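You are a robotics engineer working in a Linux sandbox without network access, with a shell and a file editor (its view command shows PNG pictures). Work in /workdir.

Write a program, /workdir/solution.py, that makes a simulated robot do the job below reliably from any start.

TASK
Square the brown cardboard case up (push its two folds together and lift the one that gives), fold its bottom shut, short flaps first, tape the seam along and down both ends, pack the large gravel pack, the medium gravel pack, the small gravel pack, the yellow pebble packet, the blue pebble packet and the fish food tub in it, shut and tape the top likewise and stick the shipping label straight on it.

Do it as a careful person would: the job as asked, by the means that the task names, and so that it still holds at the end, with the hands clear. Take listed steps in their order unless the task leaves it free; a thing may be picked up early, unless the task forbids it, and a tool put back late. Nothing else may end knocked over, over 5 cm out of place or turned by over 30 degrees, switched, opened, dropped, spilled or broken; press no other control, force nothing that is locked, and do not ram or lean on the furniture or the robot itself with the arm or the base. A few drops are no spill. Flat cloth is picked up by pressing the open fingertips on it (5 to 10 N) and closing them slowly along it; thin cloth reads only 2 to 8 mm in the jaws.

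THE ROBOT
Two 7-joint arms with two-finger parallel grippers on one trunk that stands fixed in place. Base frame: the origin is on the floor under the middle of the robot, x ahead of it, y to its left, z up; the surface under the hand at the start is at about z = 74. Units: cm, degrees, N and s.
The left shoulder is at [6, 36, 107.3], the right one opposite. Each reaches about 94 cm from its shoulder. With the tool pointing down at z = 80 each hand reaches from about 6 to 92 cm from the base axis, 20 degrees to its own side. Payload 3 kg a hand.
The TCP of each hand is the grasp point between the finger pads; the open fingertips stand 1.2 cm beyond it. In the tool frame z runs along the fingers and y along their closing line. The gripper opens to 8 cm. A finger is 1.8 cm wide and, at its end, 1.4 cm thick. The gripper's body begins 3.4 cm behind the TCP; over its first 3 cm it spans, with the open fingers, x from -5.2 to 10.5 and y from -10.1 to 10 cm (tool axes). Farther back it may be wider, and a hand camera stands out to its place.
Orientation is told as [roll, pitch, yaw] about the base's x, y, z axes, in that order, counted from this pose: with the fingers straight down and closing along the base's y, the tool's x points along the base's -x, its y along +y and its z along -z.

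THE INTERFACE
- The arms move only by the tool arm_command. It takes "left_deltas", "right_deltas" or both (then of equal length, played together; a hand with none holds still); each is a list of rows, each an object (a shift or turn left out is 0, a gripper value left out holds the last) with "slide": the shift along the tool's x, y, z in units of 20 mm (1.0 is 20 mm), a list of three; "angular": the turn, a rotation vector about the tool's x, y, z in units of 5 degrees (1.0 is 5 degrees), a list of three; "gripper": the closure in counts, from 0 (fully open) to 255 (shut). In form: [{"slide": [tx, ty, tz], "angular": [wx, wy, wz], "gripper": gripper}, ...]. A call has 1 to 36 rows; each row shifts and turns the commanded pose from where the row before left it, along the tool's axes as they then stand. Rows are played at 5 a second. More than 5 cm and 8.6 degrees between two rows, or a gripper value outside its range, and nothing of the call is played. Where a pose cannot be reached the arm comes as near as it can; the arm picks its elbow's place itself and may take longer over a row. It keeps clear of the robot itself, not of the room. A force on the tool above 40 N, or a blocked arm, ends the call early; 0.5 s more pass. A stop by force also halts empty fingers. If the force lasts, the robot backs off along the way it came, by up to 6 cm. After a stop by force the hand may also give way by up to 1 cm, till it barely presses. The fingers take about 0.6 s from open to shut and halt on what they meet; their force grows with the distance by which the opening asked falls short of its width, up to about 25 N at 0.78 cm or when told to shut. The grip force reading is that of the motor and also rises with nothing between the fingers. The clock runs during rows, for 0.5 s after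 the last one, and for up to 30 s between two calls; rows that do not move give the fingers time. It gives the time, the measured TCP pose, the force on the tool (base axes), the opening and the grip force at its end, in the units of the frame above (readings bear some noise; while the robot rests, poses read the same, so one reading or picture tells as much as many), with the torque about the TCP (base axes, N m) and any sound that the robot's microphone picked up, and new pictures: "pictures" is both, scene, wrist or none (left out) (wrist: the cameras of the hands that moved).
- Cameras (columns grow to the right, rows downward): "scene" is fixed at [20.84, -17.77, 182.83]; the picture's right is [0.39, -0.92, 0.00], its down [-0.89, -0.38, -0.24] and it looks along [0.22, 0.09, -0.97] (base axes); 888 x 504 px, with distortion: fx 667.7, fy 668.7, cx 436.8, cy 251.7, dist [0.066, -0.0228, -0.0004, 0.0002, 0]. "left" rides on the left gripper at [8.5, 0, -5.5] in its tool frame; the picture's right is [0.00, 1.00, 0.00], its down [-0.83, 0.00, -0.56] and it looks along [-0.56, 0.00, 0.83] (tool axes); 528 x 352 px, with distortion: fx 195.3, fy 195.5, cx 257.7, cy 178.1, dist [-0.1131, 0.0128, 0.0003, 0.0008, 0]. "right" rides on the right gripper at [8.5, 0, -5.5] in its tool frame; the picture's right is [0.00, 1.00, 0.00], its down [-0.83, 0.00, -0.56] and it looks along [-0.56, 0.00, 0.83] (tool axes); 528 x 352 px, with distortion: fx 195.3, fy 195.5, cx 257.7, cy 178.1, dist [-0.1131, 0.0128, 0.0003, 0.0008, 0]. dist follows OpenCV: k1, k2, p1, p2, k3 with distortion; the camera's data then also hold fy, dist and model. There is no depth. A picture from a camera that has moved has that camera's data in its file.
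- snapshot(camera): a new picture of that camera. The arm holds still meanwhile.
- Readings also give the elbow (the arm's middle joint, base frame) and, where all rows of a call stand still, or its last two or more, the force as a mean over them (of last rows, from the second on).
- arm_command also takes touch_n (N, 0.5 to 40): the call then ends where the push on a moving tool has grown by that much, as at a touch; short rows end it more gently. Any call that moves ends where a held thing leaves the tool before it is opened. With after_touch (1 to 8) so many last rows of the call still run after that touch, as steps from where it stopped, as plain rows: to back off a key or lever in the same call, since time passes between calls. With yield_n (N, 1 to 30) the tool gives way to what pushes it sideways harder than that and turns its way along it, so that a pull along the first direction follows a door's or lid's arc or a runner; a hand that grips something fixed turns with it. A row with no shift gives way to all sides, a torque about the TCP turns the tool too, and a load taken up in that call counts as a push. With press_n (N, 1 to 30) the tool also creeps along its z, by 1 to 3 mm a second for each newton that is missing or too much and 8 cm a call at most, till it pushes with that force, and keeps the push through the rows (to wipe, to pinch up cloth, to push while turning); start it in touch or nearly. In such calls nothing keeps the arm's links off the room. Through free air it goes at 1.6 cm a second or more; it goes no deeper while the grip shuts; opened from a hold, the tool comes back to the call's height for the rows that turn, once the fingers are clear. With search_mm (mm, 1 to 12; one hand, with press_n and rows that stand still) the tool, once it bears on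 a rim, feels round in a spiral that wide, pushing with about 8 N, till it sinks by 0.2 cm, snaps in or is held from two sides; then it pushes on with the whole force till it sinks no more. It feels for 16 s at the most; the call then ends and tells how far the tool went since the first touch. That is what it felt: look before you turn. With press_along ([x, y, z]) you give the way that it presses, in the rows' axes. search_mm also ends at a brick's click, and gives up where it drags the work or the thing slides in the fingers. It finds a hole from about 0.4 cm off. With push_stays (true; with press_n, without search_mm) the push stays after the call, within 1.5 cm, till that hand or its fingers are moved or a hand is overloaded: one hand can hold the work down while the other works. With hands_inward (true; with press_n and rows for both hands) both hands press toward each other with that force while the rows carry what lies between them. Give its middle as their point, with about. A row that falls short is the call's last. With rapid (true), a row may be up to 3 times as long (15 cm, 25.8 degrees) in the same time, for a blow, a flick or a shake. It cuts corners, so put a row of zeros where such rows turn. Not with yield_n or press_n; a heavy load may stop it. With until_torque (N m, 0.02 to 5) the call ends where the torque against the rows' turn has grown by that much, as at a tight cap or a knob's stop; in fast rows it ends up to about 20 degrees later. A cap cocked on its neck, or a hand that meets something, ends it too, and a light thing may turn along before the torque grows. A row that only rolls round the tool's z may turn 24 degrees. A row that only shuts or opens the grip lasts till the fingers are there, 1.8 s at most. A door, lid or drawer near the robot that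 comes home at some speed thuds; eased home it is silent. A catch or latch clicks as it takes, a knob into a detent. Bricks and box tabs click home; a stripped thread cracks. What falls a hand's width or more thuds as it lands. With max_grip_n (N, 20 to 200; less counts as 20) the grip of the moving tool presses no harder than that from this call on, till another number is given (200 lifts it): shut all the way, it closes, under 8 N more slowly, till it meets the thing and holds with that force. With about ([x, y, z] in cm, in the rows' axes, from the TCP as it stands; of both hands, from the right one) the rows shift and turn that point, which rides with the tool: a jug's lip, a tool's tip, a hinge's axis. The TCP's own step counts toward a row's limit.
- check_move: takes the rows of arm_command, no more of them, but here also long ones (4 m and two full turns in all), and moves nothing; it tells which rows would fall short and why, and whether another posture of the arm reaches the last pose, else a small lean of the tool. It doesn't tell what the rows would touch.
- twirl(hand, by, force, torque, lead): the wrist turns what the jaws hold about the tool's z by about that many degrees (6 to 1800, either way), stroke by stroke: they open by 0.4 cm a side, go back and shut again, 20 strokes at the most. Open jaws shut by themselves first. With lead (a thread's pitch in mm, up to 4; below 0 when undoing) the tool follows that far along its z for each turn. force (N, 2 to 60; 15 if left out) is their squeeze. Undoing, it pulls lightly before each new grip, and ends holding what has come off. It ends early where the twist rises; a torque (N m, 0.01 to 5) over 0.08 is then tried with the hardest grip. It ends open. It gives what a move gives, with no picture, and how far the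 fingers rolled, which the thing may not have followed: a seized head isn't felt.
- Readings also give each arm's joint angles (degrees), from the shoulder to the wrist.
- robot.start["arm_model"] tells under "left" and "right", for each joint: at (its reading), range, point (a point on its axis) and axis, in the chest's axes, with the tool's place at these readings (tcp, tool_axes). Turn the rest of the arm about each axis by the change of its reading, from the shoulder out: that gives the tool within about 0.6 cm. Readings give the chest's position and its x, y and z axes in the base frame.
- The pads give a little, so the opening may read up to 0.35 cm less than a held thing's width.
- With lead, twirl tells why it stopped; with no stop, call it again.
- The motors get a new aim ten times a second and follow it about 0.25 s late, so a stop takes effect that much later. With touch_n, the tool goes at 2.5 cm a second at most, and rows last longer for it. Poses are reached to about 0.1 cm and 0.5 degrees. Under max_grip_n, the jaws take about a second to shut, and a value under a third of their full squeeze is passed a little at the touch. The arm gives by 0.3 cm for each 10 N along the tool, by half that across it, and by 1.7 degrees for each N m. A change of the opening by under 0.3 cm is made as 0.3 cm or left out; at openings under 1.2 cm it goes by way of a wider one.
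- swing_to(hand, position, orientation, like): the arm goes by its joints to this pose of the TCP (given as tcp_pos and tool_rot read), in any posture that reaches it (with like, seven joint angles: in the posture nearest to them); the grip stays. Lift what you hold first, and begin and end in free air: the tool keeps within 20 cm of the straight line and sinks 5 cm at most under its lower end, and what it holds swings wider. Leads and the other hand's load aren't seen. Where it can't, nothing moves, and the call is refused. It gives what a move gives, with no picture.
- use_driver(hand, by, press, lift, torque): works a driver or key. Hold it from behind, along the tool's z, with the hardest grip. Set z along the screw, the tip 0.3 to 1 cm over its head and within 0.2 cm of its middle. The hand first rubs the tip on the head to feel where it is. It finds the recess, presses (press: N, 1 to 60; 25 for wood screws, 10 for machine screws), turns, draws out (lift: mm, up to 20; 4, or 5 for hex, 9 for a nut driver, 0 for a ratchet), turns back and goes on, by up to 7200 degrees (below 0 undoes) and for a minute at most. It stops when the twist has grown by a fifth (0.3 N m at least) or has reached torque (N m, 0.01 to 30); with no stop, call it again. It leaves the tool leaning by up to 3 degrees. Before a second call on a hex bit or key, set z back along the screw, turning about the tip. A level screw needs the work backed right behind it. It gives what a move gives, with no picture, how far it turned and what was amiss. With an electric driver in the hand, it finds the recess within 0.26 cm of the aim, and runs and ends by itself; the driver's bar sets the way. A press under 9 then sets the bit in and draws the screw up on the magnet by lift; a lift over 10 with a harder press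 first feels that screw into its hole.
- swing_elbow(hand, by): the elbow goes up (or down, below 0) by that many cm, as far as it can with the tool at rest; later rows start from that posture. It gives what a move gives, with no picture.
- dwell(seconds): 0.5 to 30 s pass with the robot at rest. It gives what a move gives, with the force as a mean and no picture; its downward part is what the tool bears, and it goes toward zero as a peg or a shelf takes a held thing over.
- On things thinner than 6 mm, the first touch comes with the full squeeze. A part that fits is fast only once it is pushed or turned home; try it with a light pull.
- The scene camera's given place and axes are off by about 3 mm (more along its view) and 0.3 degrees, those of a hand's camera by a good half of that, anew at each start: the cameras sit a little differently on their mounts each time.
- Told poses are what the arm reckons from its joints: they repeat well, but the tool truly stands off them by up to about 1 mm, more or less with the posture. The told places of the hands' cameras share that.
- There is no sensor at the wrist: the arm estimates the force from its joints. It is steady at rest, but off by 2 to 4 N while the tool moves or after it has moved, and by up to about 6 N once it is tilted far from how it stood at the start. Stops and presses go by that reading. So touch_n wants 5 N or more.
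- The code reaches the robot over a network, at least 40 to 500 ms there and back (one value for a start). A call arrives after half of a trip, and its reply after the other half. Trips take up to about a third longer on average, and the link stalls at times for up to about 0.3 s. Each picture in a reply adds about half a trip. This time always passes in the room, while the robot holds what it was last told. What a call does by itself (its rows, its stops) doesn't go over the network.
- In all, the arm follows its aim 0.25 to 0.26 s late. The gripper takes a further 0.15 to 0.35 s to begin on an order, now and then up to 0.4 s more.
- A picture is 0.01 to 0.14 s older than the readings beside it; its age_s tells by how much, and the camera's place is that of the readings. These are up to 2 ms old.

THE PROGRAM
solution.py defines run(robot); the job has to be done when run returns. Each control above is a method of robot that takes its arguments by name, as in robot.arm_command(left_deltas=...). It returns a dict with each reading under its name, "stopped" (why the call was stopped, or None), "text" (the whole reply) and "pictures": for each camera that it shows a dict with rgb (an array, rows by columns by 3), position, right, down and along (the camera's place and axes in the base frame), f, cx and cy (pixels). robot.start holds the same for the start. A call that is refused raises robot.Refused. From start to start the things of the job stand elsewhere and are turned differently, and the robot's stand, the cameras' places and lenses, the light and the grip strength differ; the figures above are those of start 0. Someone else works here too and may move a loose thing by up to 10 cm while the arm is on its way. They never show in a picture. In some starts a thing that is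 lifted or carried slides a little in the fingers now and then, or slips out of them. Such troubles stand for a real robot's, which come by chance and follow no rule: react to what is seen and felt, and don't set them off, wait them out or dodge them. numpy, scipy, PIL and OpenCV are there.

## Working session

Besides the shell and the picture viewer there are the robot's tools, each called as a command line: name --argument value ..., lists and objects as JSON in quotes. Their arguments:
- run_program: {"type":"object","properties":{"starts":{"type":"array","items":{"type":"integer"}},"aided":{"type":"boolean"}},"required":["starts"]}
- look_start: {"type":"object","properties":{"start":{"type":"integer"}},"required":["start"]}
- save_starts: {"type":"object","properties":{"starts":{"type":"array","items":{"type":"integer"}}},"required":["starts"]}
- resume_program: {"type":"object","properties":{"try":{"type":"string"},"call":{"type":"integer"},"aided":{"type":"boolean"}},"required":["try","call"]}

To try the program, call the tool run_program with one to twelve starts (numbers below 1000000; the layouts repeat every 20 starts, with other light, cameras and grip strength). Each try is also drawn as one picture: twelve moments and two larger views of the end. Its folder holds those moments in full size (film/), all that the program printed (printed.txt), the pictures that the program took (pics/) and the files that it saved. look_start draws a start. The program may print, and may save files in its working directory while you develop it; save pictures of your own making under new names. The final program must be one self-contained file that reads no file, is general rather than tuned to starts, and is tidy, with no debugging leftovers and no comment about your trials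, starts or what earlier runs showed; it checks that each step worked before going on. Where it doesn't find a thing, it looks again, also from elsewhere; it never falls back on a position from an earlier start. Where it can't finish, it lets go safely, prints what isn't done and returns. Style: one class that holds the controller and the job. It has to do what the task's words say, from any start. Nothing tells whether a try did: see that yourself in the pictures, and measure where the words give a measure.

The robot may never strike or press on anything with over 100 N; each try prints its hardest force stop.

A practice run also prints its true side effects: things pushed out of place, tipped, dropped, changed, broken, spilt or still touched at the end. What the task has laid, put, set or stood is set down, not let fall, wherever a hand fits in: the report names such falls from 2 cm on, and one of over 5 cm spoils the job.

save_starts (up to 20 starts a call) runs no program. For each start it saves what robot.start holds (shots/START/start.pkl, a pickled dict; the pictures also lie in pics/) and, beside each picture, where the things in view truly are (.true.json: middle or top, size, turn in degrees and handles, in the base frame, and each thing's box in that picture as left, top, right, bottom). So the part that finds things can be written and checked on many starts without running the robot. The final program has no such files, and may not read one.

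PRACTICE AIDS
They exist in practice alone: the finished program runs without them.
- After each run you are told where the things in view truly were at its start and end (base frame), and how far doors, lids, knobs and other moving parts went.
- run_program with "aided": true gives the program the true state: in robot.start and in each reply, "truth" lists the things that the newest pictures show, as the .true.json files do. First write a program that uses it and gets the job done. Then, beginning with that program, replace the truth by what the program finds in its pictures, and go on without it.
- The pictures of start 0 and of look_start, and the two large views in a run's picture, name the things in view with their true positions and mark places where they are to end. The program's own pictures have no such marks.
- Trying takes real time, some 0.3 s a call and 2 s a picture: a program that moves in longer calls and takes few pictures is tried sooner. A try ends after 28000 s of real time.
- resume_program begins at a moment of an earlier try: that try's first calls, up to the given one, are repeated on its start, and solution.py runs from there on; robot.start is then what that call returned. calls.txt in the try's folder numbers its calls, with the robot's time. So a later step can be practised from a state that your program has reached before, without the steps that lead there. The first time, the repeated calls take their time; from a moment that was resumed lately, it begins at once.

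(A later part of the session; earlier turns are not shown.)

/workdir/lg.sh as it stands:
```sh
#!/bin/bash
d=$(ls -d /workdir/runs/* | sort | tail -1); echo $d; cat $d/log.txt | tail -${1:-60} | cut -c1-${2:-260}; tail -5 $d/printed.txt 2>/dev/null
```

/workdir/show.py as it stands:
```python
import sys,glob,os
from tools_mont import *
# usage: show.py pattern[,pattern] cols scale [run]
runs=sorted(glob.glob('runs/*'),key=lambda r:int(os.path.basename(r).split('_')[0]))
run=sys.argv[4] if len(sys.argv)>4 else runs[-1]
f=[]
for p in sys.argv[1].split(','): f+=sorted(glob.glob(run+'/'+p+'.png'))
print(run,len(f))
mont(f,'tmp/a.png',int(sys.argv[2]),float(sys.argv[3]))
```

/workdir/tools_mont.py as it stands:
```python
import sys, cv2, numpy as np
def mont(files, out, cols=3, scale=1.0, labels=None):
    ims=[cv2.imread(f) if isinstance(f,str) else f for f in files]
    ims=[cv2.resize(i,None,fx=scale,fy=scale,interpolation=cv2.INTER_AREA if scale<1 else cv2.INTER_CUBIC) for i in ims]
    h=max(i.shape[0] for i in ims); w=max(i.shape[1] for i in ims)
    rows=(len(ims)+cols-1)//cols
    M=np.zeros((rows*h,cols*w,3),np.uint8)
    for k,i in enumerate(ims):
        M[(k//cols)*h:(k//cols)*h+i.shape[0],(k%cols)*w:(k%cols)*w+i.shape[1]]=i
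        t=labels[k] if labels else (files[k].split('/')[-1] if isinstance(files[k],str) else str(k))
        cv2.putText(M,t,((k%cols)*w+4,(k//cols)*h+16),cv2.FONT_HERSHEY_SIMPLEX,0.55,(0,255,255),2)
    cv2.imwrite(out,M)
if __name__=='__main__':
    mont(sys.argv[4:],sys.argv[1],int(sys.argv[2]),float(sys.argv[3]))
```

```bash
cd /workdir; ./lg.sh 80 200 | sed 's/[a-z][BT]=-\?0 //g'; python3 show.py 's2,f1,s3' 1 0.8
```

```text
/workdir/runs/022_start0
  stopped: stopped in row 11 (right hand): the force on the tool changed by as much as was asked; the commanded pose now 
 l [49.  -5.8 75.4] F[-1.  1.  0.] | r [ 49.  -42.9  76. ] F[ 1. -1.  0.] bW=178 lW=2 
 l [49.1 -6.  75.4] F[-3. 11.  4.] | r [ 49.  -42.9  76.1] F[  1. -11.   0.] bW=178 lW=2 
pre 1.3198673250353892
10 l [49.1 -6.  75.4] F[ 0. 17.  5.] | r [ 49.1 -42.9  78.4] F[  1. -13.  -1.] bW=178 lW=2 
20 l [49.2 -6.8 75.3] F[-2. 16.  3.] | r [ 49.1 -42.9  81.1] F[  1. -13.   3.] bW=160 lW=20 
25 l [49.2 -7.4 75.4] F[-0. 14.  4.] | r [ 49.1 -43.2  82.3] F[  1. -10.   3.] bW=156 lW=24 
30 l [49.  -8.3 75.3] F[-2.  6.  1.] | r [ 49.1 -43.2  83.3] F[ 1. -5.  1.] bW=149 lW=31 
40 l [49.  -9.9 76.3] F[-2.  6. -1.] | r [ 49.  -43.8  85.1] F[ 1. -4.  2.] bW=139 lW=41 
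50 l [ 49.  -12.3  77.2] F[-2. 13. -6.] | r [ 49.1 -44.   87.5] F[  1. -11.  10.] bW=125 lW=55 
60 l [ 49.1 -14.6  78. ] F[ -3.  15. -10.] | r [ 49.2 -44.   89.5] F[ -1. -11.  16.] bW=112 lW=68 
70 l [ 49.2 -16.6  79.6] F[-4. 22. -4.] | r [ 49.3 -44.1  91. ] F[  0. -12.  25.] bW=100 lW=80 
  short right [ 49.35 -44.39  92.  ] [ 49.   -43.88  90.43] [17.2 -0.7 -0.1] [15.  0.  0.] ["left joints allow a turn about the tool's z of: [200.0, -250.0]", "right joints allow a turn about the tool
80 l [ 49.4 -18.5  80.9] F[-5. 28. -2.] | r [ 49.4 -44.4  92. ] F[  1. -10.  31.] bW=90 lW=90 
  stopped: stopped in row 2 (right hand): the force on the tool passed its limit at 49 N (the readings are from after the
90 l [ 49.5 -18.5  80.7] F[-3.  2. -0.] | r [ 49.5 -44.3  92. ] F[ 2. -2.  2.] bW=91 lW=89 
  stopped: stopped in row 6 (right hand): the force on the tool passed its limit at 47 N (the readings are from after the
100 l [ 49.3 -18.5  81.1] F[-3.  2.  2.] | r [ 49.4 -42.1  92.6] F[ 2. -2.  2.] bW=82 lW=98 
  stopped: stopped in row 7 (right hand): the force on the tool passed its limit at 44 N (the readings are from after the
107 l [ 49.2 -17.6  82. ] F[-3.  2.  3.] | r [ 49.5 -39.8  92.4] F[ 1. -2.  5.] bW=90 lW=90 
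off l [ 44.1   7.  101.9] F[-1.  0. -0.] | r [ 49.6 -39.7  92.4] F[ 0. -1.  5.] bW=90 lW=90 
  stopped: stopped in row 5 (right hand): the force on the tool passed its limit at 51 N (the readings are from after the
133 l [ 44.1   7.  101.8] F[ 0. -1. -1.] | r [ 49.6 -38.2  92. ] F[ 1. -0.  0.] bW=119 lW=61 
back l [ 44.1   7.  101.9] F[-1. -0.  1.] | r [ 49.  -43.5  91.2] F[1. 0. 1.] bW=144 
 l [ 44.1   7.  101.8] F[-2. -0.  0.] | r [ 49.  -46.5  98.1] F[ 0. -1.  0.] bW=144 lW=36 
   s1 bW=144 rW=36 ('browncardboardcase', [49.8, -23.5, 74.1], -91.0, 0) ('inside', [45.4, -23.4, 82.3], -91.0, None) ('bluetapegun', [49.0, -67.0, 76.9], 10.0, 0)
at l [ 49.4 -21.4  84.5] F[-4.  2.  4.] | r [ 49.5 -51.5  84.6] F[2. 0. 4.] bW=151 lW=29 rW=29 ([49.8, -23.5, 74.1], -91.0, 0)
  stopped: stopped in row 5 (right hand): the force on the tool changed by as much as was asked; the commanded pose now l
touch l [ 49.5 -21.8  84.5] F[-3.  1.  2.] | r [ 49.6 -51.1  84.6] F[3. 1. 3.] bW=152 lW=28 rW=28 ([49.9, -23.4, 74.1], -92.0, 0)
gap 0.9902917678788441
squeeze l [ 49.5 -22.2  84.6] F[-4.  3.  3.] | r [ 49.4 -51.   84.5] F[ 3. -2.  3.] bW=153 lW=27 rW=27 ([49.9, -23.3, 74.2], -92.0, 0)
lift l [ 51.9 -15.7  93. ] F[-3.  0.  3.] | r [ 52.  -44.5  93.1] F[2. 1. 3.] bW=152 lW=28 rW=28 ([49.9, -23.3, 74.1], -92.0, 0)
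turn l [ 54.1 -15.8  90.9] F[-4.  0.  4.] | r [ 54.2 -44.4  90.8] F[-0.  0.  2.] bW=152 lW=28 rW=28 ([49.9, -23.3, 74.1], -92.0, 0)
low l [ 54.1 -15.8  87.8] F[-3.  1.  4.] | r [ 54.2 -44.4  87.8] F[0. 0. 3.] bW=154 lW=26 rW=26 ([49.9, -23.3, 74.1], -92.0, 0)
down l [ 54.2 -15.8  86.8] F[-3.  1.  3.] | r [ 54.2 -44.4  86.8] F[ 0. -0.  3.] bW=157 lW=23 rW=23 ([49.9, -23.3, 74.1], -92.0, 0)
free l [ 54.2 -15.8  87. ] F[-2.  0.  3.] | r [ 54.2 -44.4  87. ] F[ 0. -0.  2.] bW=157 lW=23 rW=23 ([49.9, -23.3, 74.1], -92.0, 0)
away l [ 54.  -10.3 101.1] F[-3.  0.  3.] | r [ 54.1 -49.8 101. ] F[-1.  0.  1.] bW=157 lW=23 rW=23 ([49.9, -23.3, 74.1], -92.0, 0)
   s2 bW=157 lW=23 rW=23 ('browncardboardcase', [49.9, -23.3, 74.1], -92.0, 0) ('inside', [45.5, -23.1, 82.3], -92.0, None)
      bB [40.4, -37.7, 80.7] [-0.04, -1.0, 0.0] [44.4, -37.8, 80.7]
      bT [58.4, -38.3, 80.7] [0.04, 1.0, 0.0] [54.4, -38.1, 80.7]
      bW [49.4, -38.0, 80.7] [-1.0, 0.04, 0.0] [49.0, -50.0, 80.6]
      lT [58.8, -18.9, 77.6] [0.03, 0.92, -0.39] [54.7, -18.7, 77.6]
      lW [50.1, -18.6, 77.6] [-1.0, 0.04, 0.0] [49.8, -26.0, 80.6]
      rT [57.9, -43.0, 77.3] [-0.03, -0.92, 0.39] [53.9, -42.8, 77.3]
      rW [49.2, -42.7, 77.3] [-1.0, 0.04, 0.0] [49.5, -35.3, 74.3]
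at l [51.8 -9.9 96.8] F[-2.  1.  2.] | r [ 51.9 -50.3  96.8] F[0. 1. 2.] bW=157 lW=23 rW=23 ([49.9, -23.3, 74.1], -92.0, 0)
30 l [ 51.8 -15.   95.9] F[-2. -0.  2.] | r [ 51.9 -45.2  95.9] F[ 1. -1.  1.] bW=157 lW=23 rW=23 ([49.9, -23.3, 74.1], -92.0, 0)
60 l [ 51.9 -16.2  93.6] F[-2.  1.  1.] | r [ 51.9 -44.   93.6] F[1. 1. 2.] bW=157 lW=23 rW=23 ([49.9, -23.3, 74.1], -92.0, 0)
90 l [ 51.8 -16.7  91.7] F[-2.  1.  0.] | r [ 52.  -43.5  91.7] F[1. 0. 2.] bW=157 lW=23 rW=23 ([49.9, -23.3, 74.1], -92.0, 0)
110 l [ 51.9 -17.2  90.7] F[-0.  0.  0.] | r [ 52.  -43.   90.6] F[1. 0. 2.] bW=157 lW=23 rW=23 ([49.9, -23.3, 74.1], -92.0, 0)
120 l [ 51.8 -16.9  90.1] F[-2.  0.  1.] | r [ 52.  -43.2  90.1] F[-0.  0.  2.] bW=157 lW=23 rW=23 ([49.9, -23.3, 74.1], -92.0, 0)
130 l [ 51.9 -16.7  89.6] F[-1. -1.  2.] | r [ 52.  -43.6  89.6] F[0. 0. 1.] bW=157 lW=23 rW=23 ([49.9, -23.3, 74.1], -92.0, 0)
   f1 bW=157 lW=23 rW=23 ('browncardboardcase', [49.9, -23.3, 74.1], -92.0, 0) ('inside', [45.5, -23.1, 82.3], -92.0, None)
back l [ 51.9 -15.7  92.7] F[-2.  0.  1.] | r [ 51.9 -44.5  92.7] F[ 1.  1. -0.] bW=157 lW=23 ([49.9, -23.3, 74.1], -92.0, 0)
up l [ 51.9 -12.6 104.7] F[-2. -1.  0.] | r [ 52.  -47.6 104.7] F[ 1.  0. -0.] bW=157 lW=23 ([49.9, -23.3, 74.1], -92.0, 0)
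   s3 bW=157 lW=23 ('browncardboardcase', [49.9, -23.3, 74.1], -92.0, 0) ('inside', [45.5, -23.1, 82.3], -92.0, None)
runs/022_start0 3
```

View /workdir/tmp/a.png

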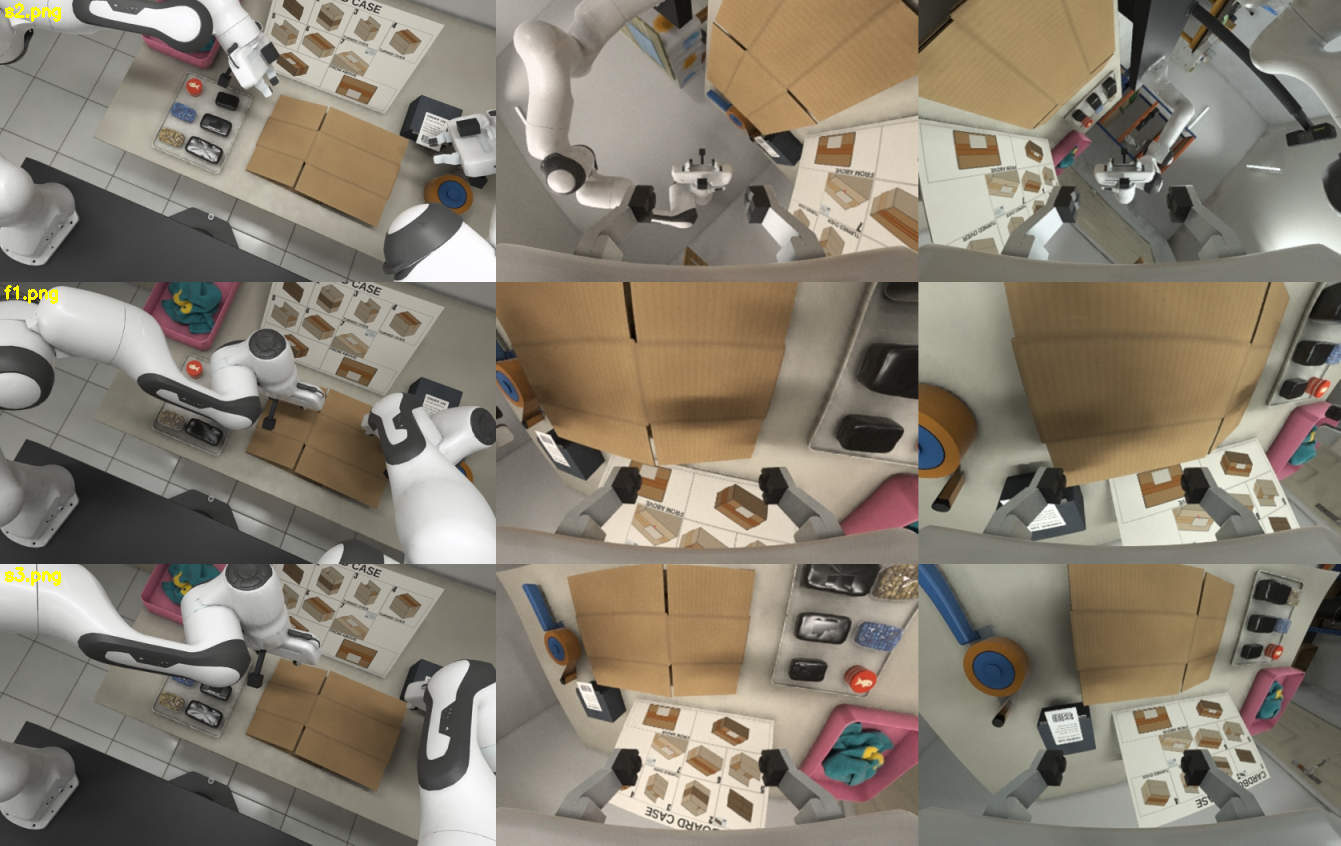

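```bash
cd /workdir && ls && cat lib0.py dbg.py gdbg.py
```

```text
dbg.py
e1.py
e10.py
e11.py
e12.py
e2.py
e3.py
e4.py
e5.py
e6.py
e7.py
e8.py
e9.py
gdbg.py
geo.py
kin.py
lg.sh
lib0.py
mk.sh
pics
runs
shots
show.py
solution.py
start0
steps.py
tmp
tools_mont.py
import numpy as np, cv2, math, pickle, os
from scipy.spatial.transform import Rotation as Rot
R0=np.diag([-1.,1,-1])
def rot(r=0,p=0,y=0): return Rot.from_euler('xyz',[r,p,y],degrees=True).as_matrix()@R0
def rpy(R): return Rot.from_matrix(R@R0.T).as_euler('xyz',degrees=True)
def unit(v): v=np.array(v,float); return v/np.linalg.norm(v)
def frame(z,x):
    z=unit(z); x=np.array(x,float); x=unit(x-z*(x@z)); return np.column_stack([x,np.cross(z,x),z])
def camframe(target,campos,down):
    a=unit(np.array(target,float)-campos); d=np.array(down,float); d=unit(d-a*(d@a)); r=np.cross(d,a)
    C=np.column_stack([r,d,a]); Ct=np.column_stack([[0,1,0],unit([-.827,0,-.563]),unit([-.563,0,.827])])
    R=C@Ct.T
    return np.array(campos,float)-R@np.array([8.5,0,-5.5]),R
_log=open('log.txt','w')
def print(*a):
    import builtins; builtins.print(*a,file=_log,flush=True)
np.set_printoptions(precision=2,suppress=True,linewidth=200)
def V(*a): return np.array(a,float)
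class B:
    def __init__(s,robot):
        s.r=robot; s.o=robot.start; s.n=0; s.cmd={}; s.sync()
    def sync(s,*hs):
        for h in hs or ('left','right'): s.cmd[h]=(s.pos(h),s.R(h))
    def cp(s,h): return s.cmd[h][0].copy()
    def cR(s,h): return s.cmd[h][1].copy()
    def pos(s,h): return np.array(s.o[h+'_tcp_pos'],float)
    def R(s,h): return rot(*s.o[h+'_tool_rot'])
    def rows(s,h,way,n,g=None):
        p,R=s.cmd[h]; out=[]
        for (p1,R1),k in zip(way,n):
            p1=p if p1 is None else np.array(p1,float); R1=R if R1 is None else R1
            w=Rot.from_matrix(R.T@R1).as_rotvec()/k; d=(p1-p)/k
            for i in range(k):
                row={'slide':[float(x) for x in R.T@d/2],'angular':[float(x) for x in np.degrees(w)/5]}
                if g is not None: row['gripper']=int(g)
                out.append(row); R=R@Rot.from_rotvec(w).as_matrix()
            p=p1
        s.cmd[h]=(p,R)
        return out
    def count(s,h,way,step,ang):
        p,R=s.cmd[h]; n=[]
        for p1,R1 in way:
            p1=p if p1 is None else np.array(p1,float); R1=R if R1 is None else R1
            n.append(max(1,math.ceil(np.linalg.norm(p1-p)/step),math.ceil(np.degrees(Rot.from_matrix(R.T@R1).magnitude())/ang))); p,R=p1,R1
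        return n
    def path(s,left=None,right=None,step=4,ang=8,g={},**kw):
        W={h:w for h,w in (('left',left),('right',right)) if w is not None}
        ns=[s.count(h,w,step,ang) for h,w in W.items()]
        n=[max(x) for x in zip(*ns)]
        rows={h:s.rows(h,w,n,g.get(h)) for h,w in W.items()}
        N=sum(n)
        for i in range(0,N,36):
            k=dict(kw)
            if i+36<N: k.pop('pictures',None)
            s.o=s.r.arm_command(**{h+'_deltas':r[i:i+36] for h,r in rows.items()},**k)
            if s.o['stopped']:
                print('  stopped:',s.o['stopped'][:110])
                s.sync(*(() if 'limit' in s.o['stopped'] else W)); break
        else:
            for h,w in W.items():
                if 'press_n' in kw or 'yield_n' in kw: s.sync(h)
                elif np.linalg.norm(s.pos(h)-s.cp(h))>1.5 or Rot.from_matrix(s.R(h).T@s.cR(h)).magnitude()>0.1:
                    print('  short',h,s.pos(h),s.cp(h),rpy(s.R(h)),rpy(s.cR(h)),[l for l in s.o['text'].split('\n') if ':' not in l[:26] or 'note' in l[:10]]); s.sync(h)
        return s.o
    def go(s,h,p=None,R=None,g=None,**kw): return s.path(**{h:[(p,R)]},g={h:g},**kw)
    def grip(s,h,g,n=3,**kw):
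        s.o=s.r.arm_command(**{h+'_deltas':[{'gripper':int(g)}]*n},**kw); return s.o
    def swing(s,h,p,R,like=None):
        k={} if like is None else {'like':[float(x) for x in like]}
        s.o=s.r.swing_to(hand=h,position=[float(x) for x in p],orientation=[float(x) for x in rpy(R)],**k); s.sync(h); return s.o
    def snap(s,c,name=None):
        o=s.r.snapshot(camera=c); p=o['pictures'][c]
        if name:
            cv2.imwrite(name+'.png',p['rgb'][:,:,::-1]); pickle.dump((p,o.get('truth')),open(name+'.pkl','wb'))
        s.last=o
        return p
    def st(s,tag=''):
        o=s.o
        print(tag,'t=%.1f'%o['clock'],' | '.join('%s p%s r%s F%s w%.2f'%(h[0],o[h+'_tcp_pos'],o[h+'_tool_rot'],o[h+'_contact_force'],o[h+'_width']) for h in ('left','right')))

def Rx(a): return Rot.from_euler('x',a,degrees=True).as_matrix()
def Ry(a): return Rot.from_euler('y',a,degrees=True).as_matrix()
def Rz(a): return Rot.from_euler('z',a,degrees=True).as_matrix()
def sind(a): return math.sin(math.radians(a))
def cosd(a): return math.cos(math.radians(a))
def gunpose(c,az,phi,pitch=21,ug=-4.8):
    s=V(cosd(az),sind(az),0); z=V(0,0,1)
    u=-(cosd(phi)*s+sind(phi)*z); v=-sind(phi)*s+cosd(phi)*z; G=np.column_stack([u,v,np.cross(u,v)])
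    return V(*c)+G@V(ug-14.1,3.35,0),G@rot(0,-pitch,0)
def short(n): return n.replace('brown cardboard case ','').replace(' flap','').replace('bottom','B').replace('top','T').replace(' wall','W').replace('front','f').replace('back','b').replace('left','l').replace('right','r').replace(' ','')
def truth(b,name=None,cams=('scene','left','right'),full=False):
    T={}; ims=[]
    for c in cams:
        o=b.r.snapshot(camera=c); p=o['pictures'][c]
        for t in o.get('truth') or []: T[short(t['name'])]=t
        ims.append(cv2.resize(p['rgb'],(620,352),interpolation=cv2.INTER_AREA) if c=='scene' else p['rgb'])
        if name: pickle.dump(p,open(name+'_'+c+'.pkl','wb'))
    if name: cv2.imwrite(name+'.png',np.hstack(ims)[:,:,::-1])
    print('  ',name,' '.join('%s=%.0f'%(k,t['now']) for k,t in sorted(T.items()) if 'now' in t), *[(k,t.get('top') or t.get('centre'),t.get('yaw'),t.get('tilt')) for k,t in T.items() if k in('inside','bluetapegun','browncardboardcase') or 'tape' in k and k!='bluetapegun'])
    if full:
        for k,t in sorted(T.items()):
            if 'now' in t: print('     ',k,t['centre'],t['axis'],t['pivot'])
    return T
def tr(b,tag=''):
    o=b.o; T={short(t['name']):t for t in o.get('truth') or []}
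    c=T.get('browncardboardcase')
    print(tag,' | '.join('%s %s F%s'%(h[0],np.round(o[h+'_tcp_pos'],1),np.round(o[h+'_contact_force'],0)) for h in ('left','right')),' '.join('%s=%.0f'%(k,t['now']) for k,t in sorted(T.items()) if 'now' in t),(c['centre'],c['yaw'],c['tilt']) if c else '')
    return T
def tl(T):
    return ['%s %s'%(t['name'],[v for k,v in t.items() if k in('centre','size','top')] if 'gun' not in t['name'] else t['centre']) for t in T or [] if 'tape' in t['name'] or 'strip' in t['name']]
def tp(b,tag=''):
    o=b.o
    extra=[l[:80] for l in o['text'].split('\n') if not l.startswith(('left','right','clock','chest','stopped'))]
    print(tag,np.round(o['right_tcp_pos'],1),'F',o['right_contact_force'],'T',o['right_torque'],'w',o['right_width'],*extra,*tl(o.get('truth')))
def shot(b,name,c='left'): b.snap(c,name)
```

```bash
cd /workdir && cat steps.py && echo ------- && cat e7.py && echo ------ && cat e9.py && echo ----- && cat e10.py && cat mk.sh lg.sh show.py
```

```text
def ramp(t,a,b): return min(1,max(0,(t-a)/(b-a)))
SIDE=(('left',1),('right',-1))
def both(b,P,**k): return b.path(left=[p['left'] for p in P],right=[p['right'] for p in P],**k)
def square(b,X,yl,yr,tmax=133):
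    r0=8
    def hold(tip,rho): R=Rx(rho)@rot(); return tip-R@V(0,-4,1.2),R
    p,R=hold(V(X,yr-1.2,74.32),r0)
    b.path(left=[(V(X,yl+1.9,95),rot(0,0,-90))],right=[(p+V(0,0,15),R)])
    b.path(left=[(V(X,yl+1.9,75.35),None)],right=[(p,None)],step=1.5)
    b.snap('scene')
    b.go('right',p+V(0,5,0),touch_n=8,step=0.3); tr(b)
    b.path(left=[(b.cp('left')+V(0,-0.6,0),None)],right=[(b.cp('right')+V(0,0.4,0),None)],step=0.3); tr(b)
    yL=b.cp('left')[1]-0.9; yR=(b.cp('right')+b.cR('right')@V(0,-4,1.2))[1]; pre=yR-(yL-40); print('pre',pre)
    def y0(t): return yL-min(14,16*(1-cosd(t)))
    def lh(t):
        ll=62*ramp(t,30,92); h=8*ramp(t,34,88); R=Rx(-ll)@rot(0,0,-90)
        c=V(X,y0(t)-max(0,h-0.45)*cosd(t)/sind(t)+0.6*ramp(t,34,44),74.15+h)
        return c-R@V(-0.9,0,1.2)+V(0,0,1.8*sind(ll)*(1-ramp(t,40,60))),R
    def rh(t,dz=0,dy=0):
        rho=r0+7*ramp(t,15,40); dep=0.55+(8*sind(rho)-0.25-0.55)*ramp(t,10,40)
        y=y0(t)-24-16*cosd(t)+pre*(1-ramp(t,20,40))-0.15*ramp(t,60,80)+dy
        y+=dep*math.tan(math.radians(rho)) if t<90-rho else dep*cosd(t)/sind(t)
        return hold(V(X,y,74.3+16*sind(t)-dep+dz),rho)
    for ts in ([4,6,8,10],[12,14,17,20],[25],[30],[35,40],[45,50],[55,60],[65,70],[75,80],[85,90],[95,100],[107]):
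        b.path(left=[lh(t) for t in ts],right=[rh(t) for t in ts],step=0.7); tr(b,ts[-1])
    p=b.cp('left')
    b.path(left=[(p+V(0,2,1),None),(p+V(0,5,9),None),(V(X-5,yl+15,102),rot(0,0,-90))],step=2); tr(b,'off')
    b.path(right=[rh(t) for t in (111,115,120,125,129,tmax)],step=0.7); tr(b,tmax)
    b.o=b.r.dwell(seconds=14)
    b.path(right=[rh(t,.4) for t in (125,120,115,110,105,100,95,90,85)],step=0.7); tr(b,'back')
    b.path(right=[(b.cp('right')+V(0,-1,1.5),None),(b.cp('right')+V(0,-3,7),None)],step=1); tr(b)
def roll(b,c,c1,off,psi0=-45,turn=90):
    """c, c1: box middle before and after; off: grip offset (x,z) before"""
    sg=52
    def hands(c,psi,gap):
        out={}; o=Ry(psi-psi0)@V(off[0],0,off[1])
        for h,s in SIDE:
            R=Ry(psi)@Rx(-s*sg)@rot(0,0,-90*s); out[h]=(c+o+V(0,s*(12.15+gap),0)-R@V(-0.9,0,1.2),R)
        return out
    both(b,[hands(c+V(0,0,12),psi0,5),hands(c+V(0,0,2),psi0,2.5),hands(c,psi0,1.5)],g={'left':64,'right':64}); tr(b,'at')
    b.snap('scene')
    both(b,[hands(c,psi0,-1.5)],touch_n=6,step=0.2); tr(b,'touch')
    H=hands(c,psi0,0); gap=(b.cp('left')[1]-b.cp('right')[1]-(H['left'][0][1]-H['right'][0][1]))/2; print('gap',gap)
    gap-=0.35
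    both(b,[hands(c,psi0,gap)],step=0.2); tr(b,'squeeze')
    m=V(c1[0],c1[1],90.8)
    both(b,[hands(c+V(0,0,2),psi0,gap),hands(m,psi0,gap)],step=1.5); tr(b,'lift')
    both(b,[hands(m,psi0+turn*j/15,gap) for j in range(1,16)]); tr(b,'turn')
    both(b,[hands(c1+V(0,0,0.7),psi0+turn,gap)],step=1.5); tr(b,'low')
    both(b,[hands(c1-V(0,0,0.2),psi0+turn,gap)],step=0.3); tr(b,'down')
    both(b,[hands(c1,psi0+turn,0.7)],step=0.3); tr(b,'free')
    both(b,[hands(c1+V(0,0,2),psi0+turn,2),hands(c1+V(0,0,14),psi0+turn,6)],step=3); tr(b,'away')
def shortflaps(b,c,top,bmax=130):
    def hands(be,r,extra=0):
        out={}
        for h,s in SIDE:
            R=Rx(-s*15)@rot(); tip=V(c[0],c[1]+s*(12-r*sind(be)+0.15*cosd(be)+extra),top-0.45+r*cosd(be)+0.15*sind(be))
            k=ramp(be,80,100)
            out[h]=(tip-R@V(0,-s*(5.4-1.4*k),1.2),R)
        return out
    both(b,[hands(0,14,3),hands(0,5.5,2.5)],g={'left':0,'right':0}); tr(b,'at'); b.snap('scene')
    for bs in ((0,10,20,30),(40,50,60),(70,80,90),(100,110),(120,),(bmax,)):
        both(b,[hands(x,5.5-2*ramp(x,20,90)) for x in bs],step=0.7); tr(b,bs[-1])
    truth(b,'f1')
    b.o=b.r.dwell(seconds=8)
    both(b,[hands(x,3.5) for x in (110,90,70)],step=0.7); tr(b,'back')
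    b.path(left=[(b.cp('left')+V(0,3,12),None)],right=[(b.cp('right')+V(0,-3,12),None)],step=2); tr(b,'up')
-------
def square(b,X,yl,yr,yend):
    b.path(left=[(V(X,yl+1.2,95),rot(0,0,-90))],right=[(V(X,yr-2,95),rot(0,0,90))])
    b.path(left=[(V(X,yl+1.2,75.35),None)],right=[(V(X,yr-2,75.35),None)],step=1.5)
    b.snap('scene')
    b.go('right',V(X,yr+3,75.35),touch_n=8,step=0.3); tr(b)
    b.path(left=[(b.cp('left')+V(0,-0.7,0),None)],right=[(b.cp('right')+V(0,0.4,0),None)],step=0.3); tr(b)
    cl=V(0,-0.9,-0.8); cr=V(0,0.9,-0.6)
    p=b.cp('right')+cr; q=b.cp('left')+cl; D0=q[1]-p[1]
    def poses(t,f,sh,ll):
        D=math.sqrt(24**2+16**2+2*24*16*cosd(t)); al=math.degrees(math.asin(16*sind(t)/D))
        be=al*(1-f); d=D+D0-40+1.0*min(1,max(0,(t-10)/30))
        L=q+V(0,-24+24*cosd(al-be)+sh*(yend-q[1]),24*sind(al-be)); R=L+V(0,-d*cosd(be),d*sind(be)-0.55)
        lr=ll*0.5
        return (L-Rx(-ll)@cl,Rx(-ll)@rot(0,0,-90)),(R-Rx(lr)@cr,Rx(lr)@rot(0,0,90))
    def up(t):
        f=min(1,max(0,(t-20)/50)); return poses(t,f,f,min(35,max(0,(t-45)*0.6)))
    def down(t):
        f=min(1,max(0,(t-65)/45)); return poses(t,f,1,min(35,max(0,(t-45)*0.6)))
    def sweep(fn,ts):
        P=[fn(t) for t in ts]
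        b.path(left=[a for a,_ in P],right=[a for _,a in P],step=0.7); return tr(b,ts[-1])
    sweep(up,[4,6,9,12,16,20,25,30])
    for ts in ([35,40,45,50],[55,60,65,70],[75,80,85,90],[95,100,105,110],[115,120],[125]): sweep(up,ts)
    for ts in ([120,115,110],[105,100],[95,90],[85,80],[75,70],[65,60],[55,50]): sweep(down,ts)
    b.path(left=[(b.cp('left')+V(0,2,1),None),(b.cp('left')+V(0,4,22),rot(0,0,-90))],right=[(b.cp('right')+V(0,-2,1),None),(b.cp('right')+V(0,-2,10),rot(0,0,90))],step=2)
def run(robot):
    b=B(robot)
    square(b,49,-8,-48,-20)
    T=truth(b,'s1',full=True)
    c=V(*T['bW']['centre']); th=math.degrees(math.asin((c[2]-74.15)/16)); print('theta',th,c)
    p=c+V(0,-4.5,1.6)
    b.go('right',p+V(0,0,3),rot(0,0,90),g=90); b.go('right',p,step=1); tr(b,'over')
    p=p+V(0,0,-0.45)
    def arc(t): return p+V(0,-16*(cosd(t)-cosd(th)),16*(sind(t)-sind(th))-0.25*min(1,max(0,(t-th)/15)))
    for t in (th,65,70,75,80,90,100,110,120,130,140,150):
        if t<th: continue
        b.go('right',arc(t),step=0.7); tr(b,t)
    truth(b,'s2')
    for t in (140,130,120,110,100,90):
        b.go('right',arc(t)+V(0,0,0.6),step=0.7); tr(b,t)
    b.go('right',b.cp('right')+V(0,0,5),step=1)
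    truth(b,'s3',full=True)
------
def ramp(t,a,b): return min(1,max(0,(t-a)/(b-a)))
def overfold(b,X,y0,th,tmax):
    rho=15; dep=8*sind(rho)-0.25; ll=58; hl=5.0
    def rh(t,dy=0,dz=0):
        R=Rx(rho)@rot(); d=dep*math.tan(math.radians(rho)) if t<90-rho else dep*cosd(t)/sind(t)
        return V(X,y0-24-16*cosd(t)+d-0.15+dy,74.3+16*sind(t)-dep+dz)-R@V(0,-4,1.2),R
    def lh(t,dy=0):
        R=Rx(-ll)@rot(0,0,-90); c=V(X,y0-(hl-0.3)*cosd(t)/sind(t)+0.15/sind(t)+dy,74+hl)
        return c-R@V(-0.3,0,1.2),R
    pl,Rl=lh(th,3); pr,Rr=rh(th,-1.5,1.5)
    b.path(left=[(pl+V(0,0,12),Rl),(pl,Rl)],right=[(pr+V(0,0,8),Rr),(pr,Rr)],step=3)
    b.snap('scene')
    b.path(left=[lh(th)],right=[rh(th)],step=0.7); tr(b,'on')
    for t in (70,80,90,100,110):
        b.path(left=[lh(t-5),lh(t)],right=[rh(t-5),rh(t,0,-0.1)],step=0.7); tr(b,t)
    b.path(left=[lh(115,0.5),lh(120,3),(lh(120,6)[0]+V(0,0,2),None)],right=[rh(115,0,-.1),rh(120,0,-.1),rh(120,0,-.1)],step=0.7); tr(b,120)
    b.path(left=[(b.cp('left')+V(0,6,6),None),(V(X-5,y0+30,100),rot(0,0,-90))])
    for t in (130,140,tmax): b.path(right=[rh(t-5),rh(t)],step=0.7); tr(b,t)
    truth(b,'s1')
    for t in (140,130,120,110,100): b.path(right=[rh(t+5,0,.3),rh(t,0,.3)],step=0.7); tr(b,t)
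    b.go('right',b.cp('right')+V(0,-1.5,1.5),step=0.5); tr(b)
    b.go('right',b.cp('right')+V(0,-3,6),step=1); tr(b)
def run(robot):
    b=B(robot)
    overfold(b,49.1,-20.6,59,150)
    truth(b,'s2',full=True)
-----
def ramp(t,a,b): return min(1,max(0,(t-a)/(b-a)))
def square(b,X,yl,yr,tmax=133):
    r0=8
    def hold(tip,rho): R=Rx(rho)@rot(); return tip-R@V(0,-4,1.2),R
    p,R=hold(V(X,yr-1.2,74.32),r0)
    b.path(left=[(V(X,yl+1.9,95),rot(0,0,-90))],right=[(p+V(0,0,15),R)])
    b.path(left=[(V(X,yl+1.9,75.35),None)],right=[(p,None)],step=1.5)
    b.snap('scene')
    b.go('right',p+V(0,5,0),touch_n=8,step=0.3); tr(b)
    b.path(left=[(b.cp('left')+V(0,-0.6,0),None)],right=[(b.cp('right')+V(0,0.4,0),None)],step=0.3); tr(b)
    yL=b.cp('left')[1]-0.9; yR=(b.cp('right')+b.cR('right')@V(0,-4,1.2))[1]; pre=yR-(yL-40); print('pre',pre)
    def y0(t): return yL-min(14,16*(1-cosd(t)))
    def lh(t):
        ll=62*ramp(t,35,102); h=8*ramp(t,28,98); R=Rx(-ll)@rot(0,0,-90)
        c=V(X,y0(t)-max(0,h-0.45)*cosd(t)/sind(t)+0.15*ramp(t,28,40),74.15+h)
        return c-R@V(-0.9,0,1.2),R
    def rh(t,dz=0):
        rho=r0+7*ramp(t,15,50); dep=0.55+(8*sind(rho)-0.25-0.55)*ramp(t,10,60)
        y=y0(t)-24-16*cosd(t)+pre*(1-ramp(t,14,36))-0.15*ramp(t,60,80)
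        dy=dep*math.tan(math.radians(rho)) if t<90-rho else dep*cosd(t)/sind(t)
        return hold(V(X,y+dy,74.3+16*sind(t)-dep+dz),rho)
    for ts in ([4,6],[8,10],[12,14],[17,20],[25,30],[35,40],[45,50],[55,60],[65,70],[75,80],[85,90],[95,100],[105]):
        b.path(left=[lh(t) for t in ts],right=[rh(t) for t in ts],step=0.7); tr(b,ts[-1])
    p=b.cp('left')
    b.path(left=[(p+V(0,2,1),None),(p+V(0,5,9),None),(V(X-5,yl+15,102),rot(0,0,-90))],step=2); tr(b,'off')
    for t in (115,125,tmax): b.path(right=[rh(t-4),rh(t)],step=0.7); tr(b,t)
    for t in (120,110,100,90,85): b.path(right=[rh(t+5,.4),rh(t,.4)],step=0.7); tr(b,t)
    b.go('right',b.cp('right')+V(0,-1,1.5),step=0.5); tr(b)
    b.go('right',b.cp('right')+V(0,-3,6),step=2); tr(b)
def roll(b,c,c1,psi0=-45,turn=90,name='r'):
    sg=52
    def hands(c,psi,gap):
        out={}
        for h,s in (('left',1),('right',-1)):
            R=Ry(psi)@Rx(-s*sg)@rot(0,0,-90*s); out[h]=(c+V(0,s*(12.15+gap),0)-R@V(-0.9,0,1.2),R)
        return out
    def move(P,**k): b.path(left=[p['left'] for p in P],right=[p['right'] for p in P],**k)
    move([hands(c+V(0,0,14),psi0,4),hands(c,psi0,2)],g={'left':64,'right':64}); tr(b,'at')
    b.snap('scene')
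    move([hands(c,psi0,-1.5)],touch_n=6,step=0.2); tr(b,'touch')
    gap=(b.cp('left')[1]-b.cp('right')[1]-(hands(c,psi0,0)['left'][0][1]-hands(c,psi0,0)['right'][0][1]))/2; print('gap',gap)
    gap-=0.35
    move([hands(c,psi0,gap)],step=0.2); tr(b,'squeeze')
    m=V(c1[0],c1[1],90.8)
    move([hands(c+V(0,0,3),psi0,gap)],step=1); tr(b,'lift')
    move([hands(m,psi0,gap)],step=2); tr(b,'lift')
    for k in range(3):
        move([hands(m,psi0+turn*(k+j/5)/3,gap) for j in range(1,6)]); tr(b,'turn')
    move([hands(c1+V(0,0,0.7),psi0+turn,gap)],step=1.5); tr(b,'low')
    move([hands(c1-V(0,0,0.2),psi0+turn,gap)],step=0.3); tr(b,'down')
    move([hands(c1,psi0+turn,0.7)],step=0.3); tr(b,'free')
    move([hands(c1,psi0+turn,3),hands(c1+V(0,0,14),psi0+turn,6)],step=3); tr(b,'away')
def run(robot):
    b=B(robot)
    square(b,49,-8,-48)
    T=truth(b,'s1')
    c=V(*T['bW']['centre']); c[2]=82.3
    roll(b,c,V(46,-30,87))
    truth(b,'s2',full=True)
#!/bin/bash
cat "$@" > /workdir/solution.py
#!/bin/bash
d=$(ls -d /workdir/runs/* | sort | tail -1); echo $d; cat $d/log.txt | tail -${1:-60} | cut -c1-${2:-260}; tail -5 $d/printed.txt 2>/dev/null
import sys,glob,os
from tools_mont import *
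# usage: show.py pattern[,pattern] cols scale [run]
runs=sorted(glob.glob('runs/*'),key=lambda r:int(os.path.basename(r).split('_')[0]))
run=sys.argv[4] if len(sys.argv)>4 else runs[-1]
f=[]
for p in sys.argv[1].split(','): f+=sorted(glob.glob(run+'/'+p+'.png'))
print(run,len(f))
mont(f,'tmp/a.png',int(sys.argv[2]),float(sys.argv[3]))
```

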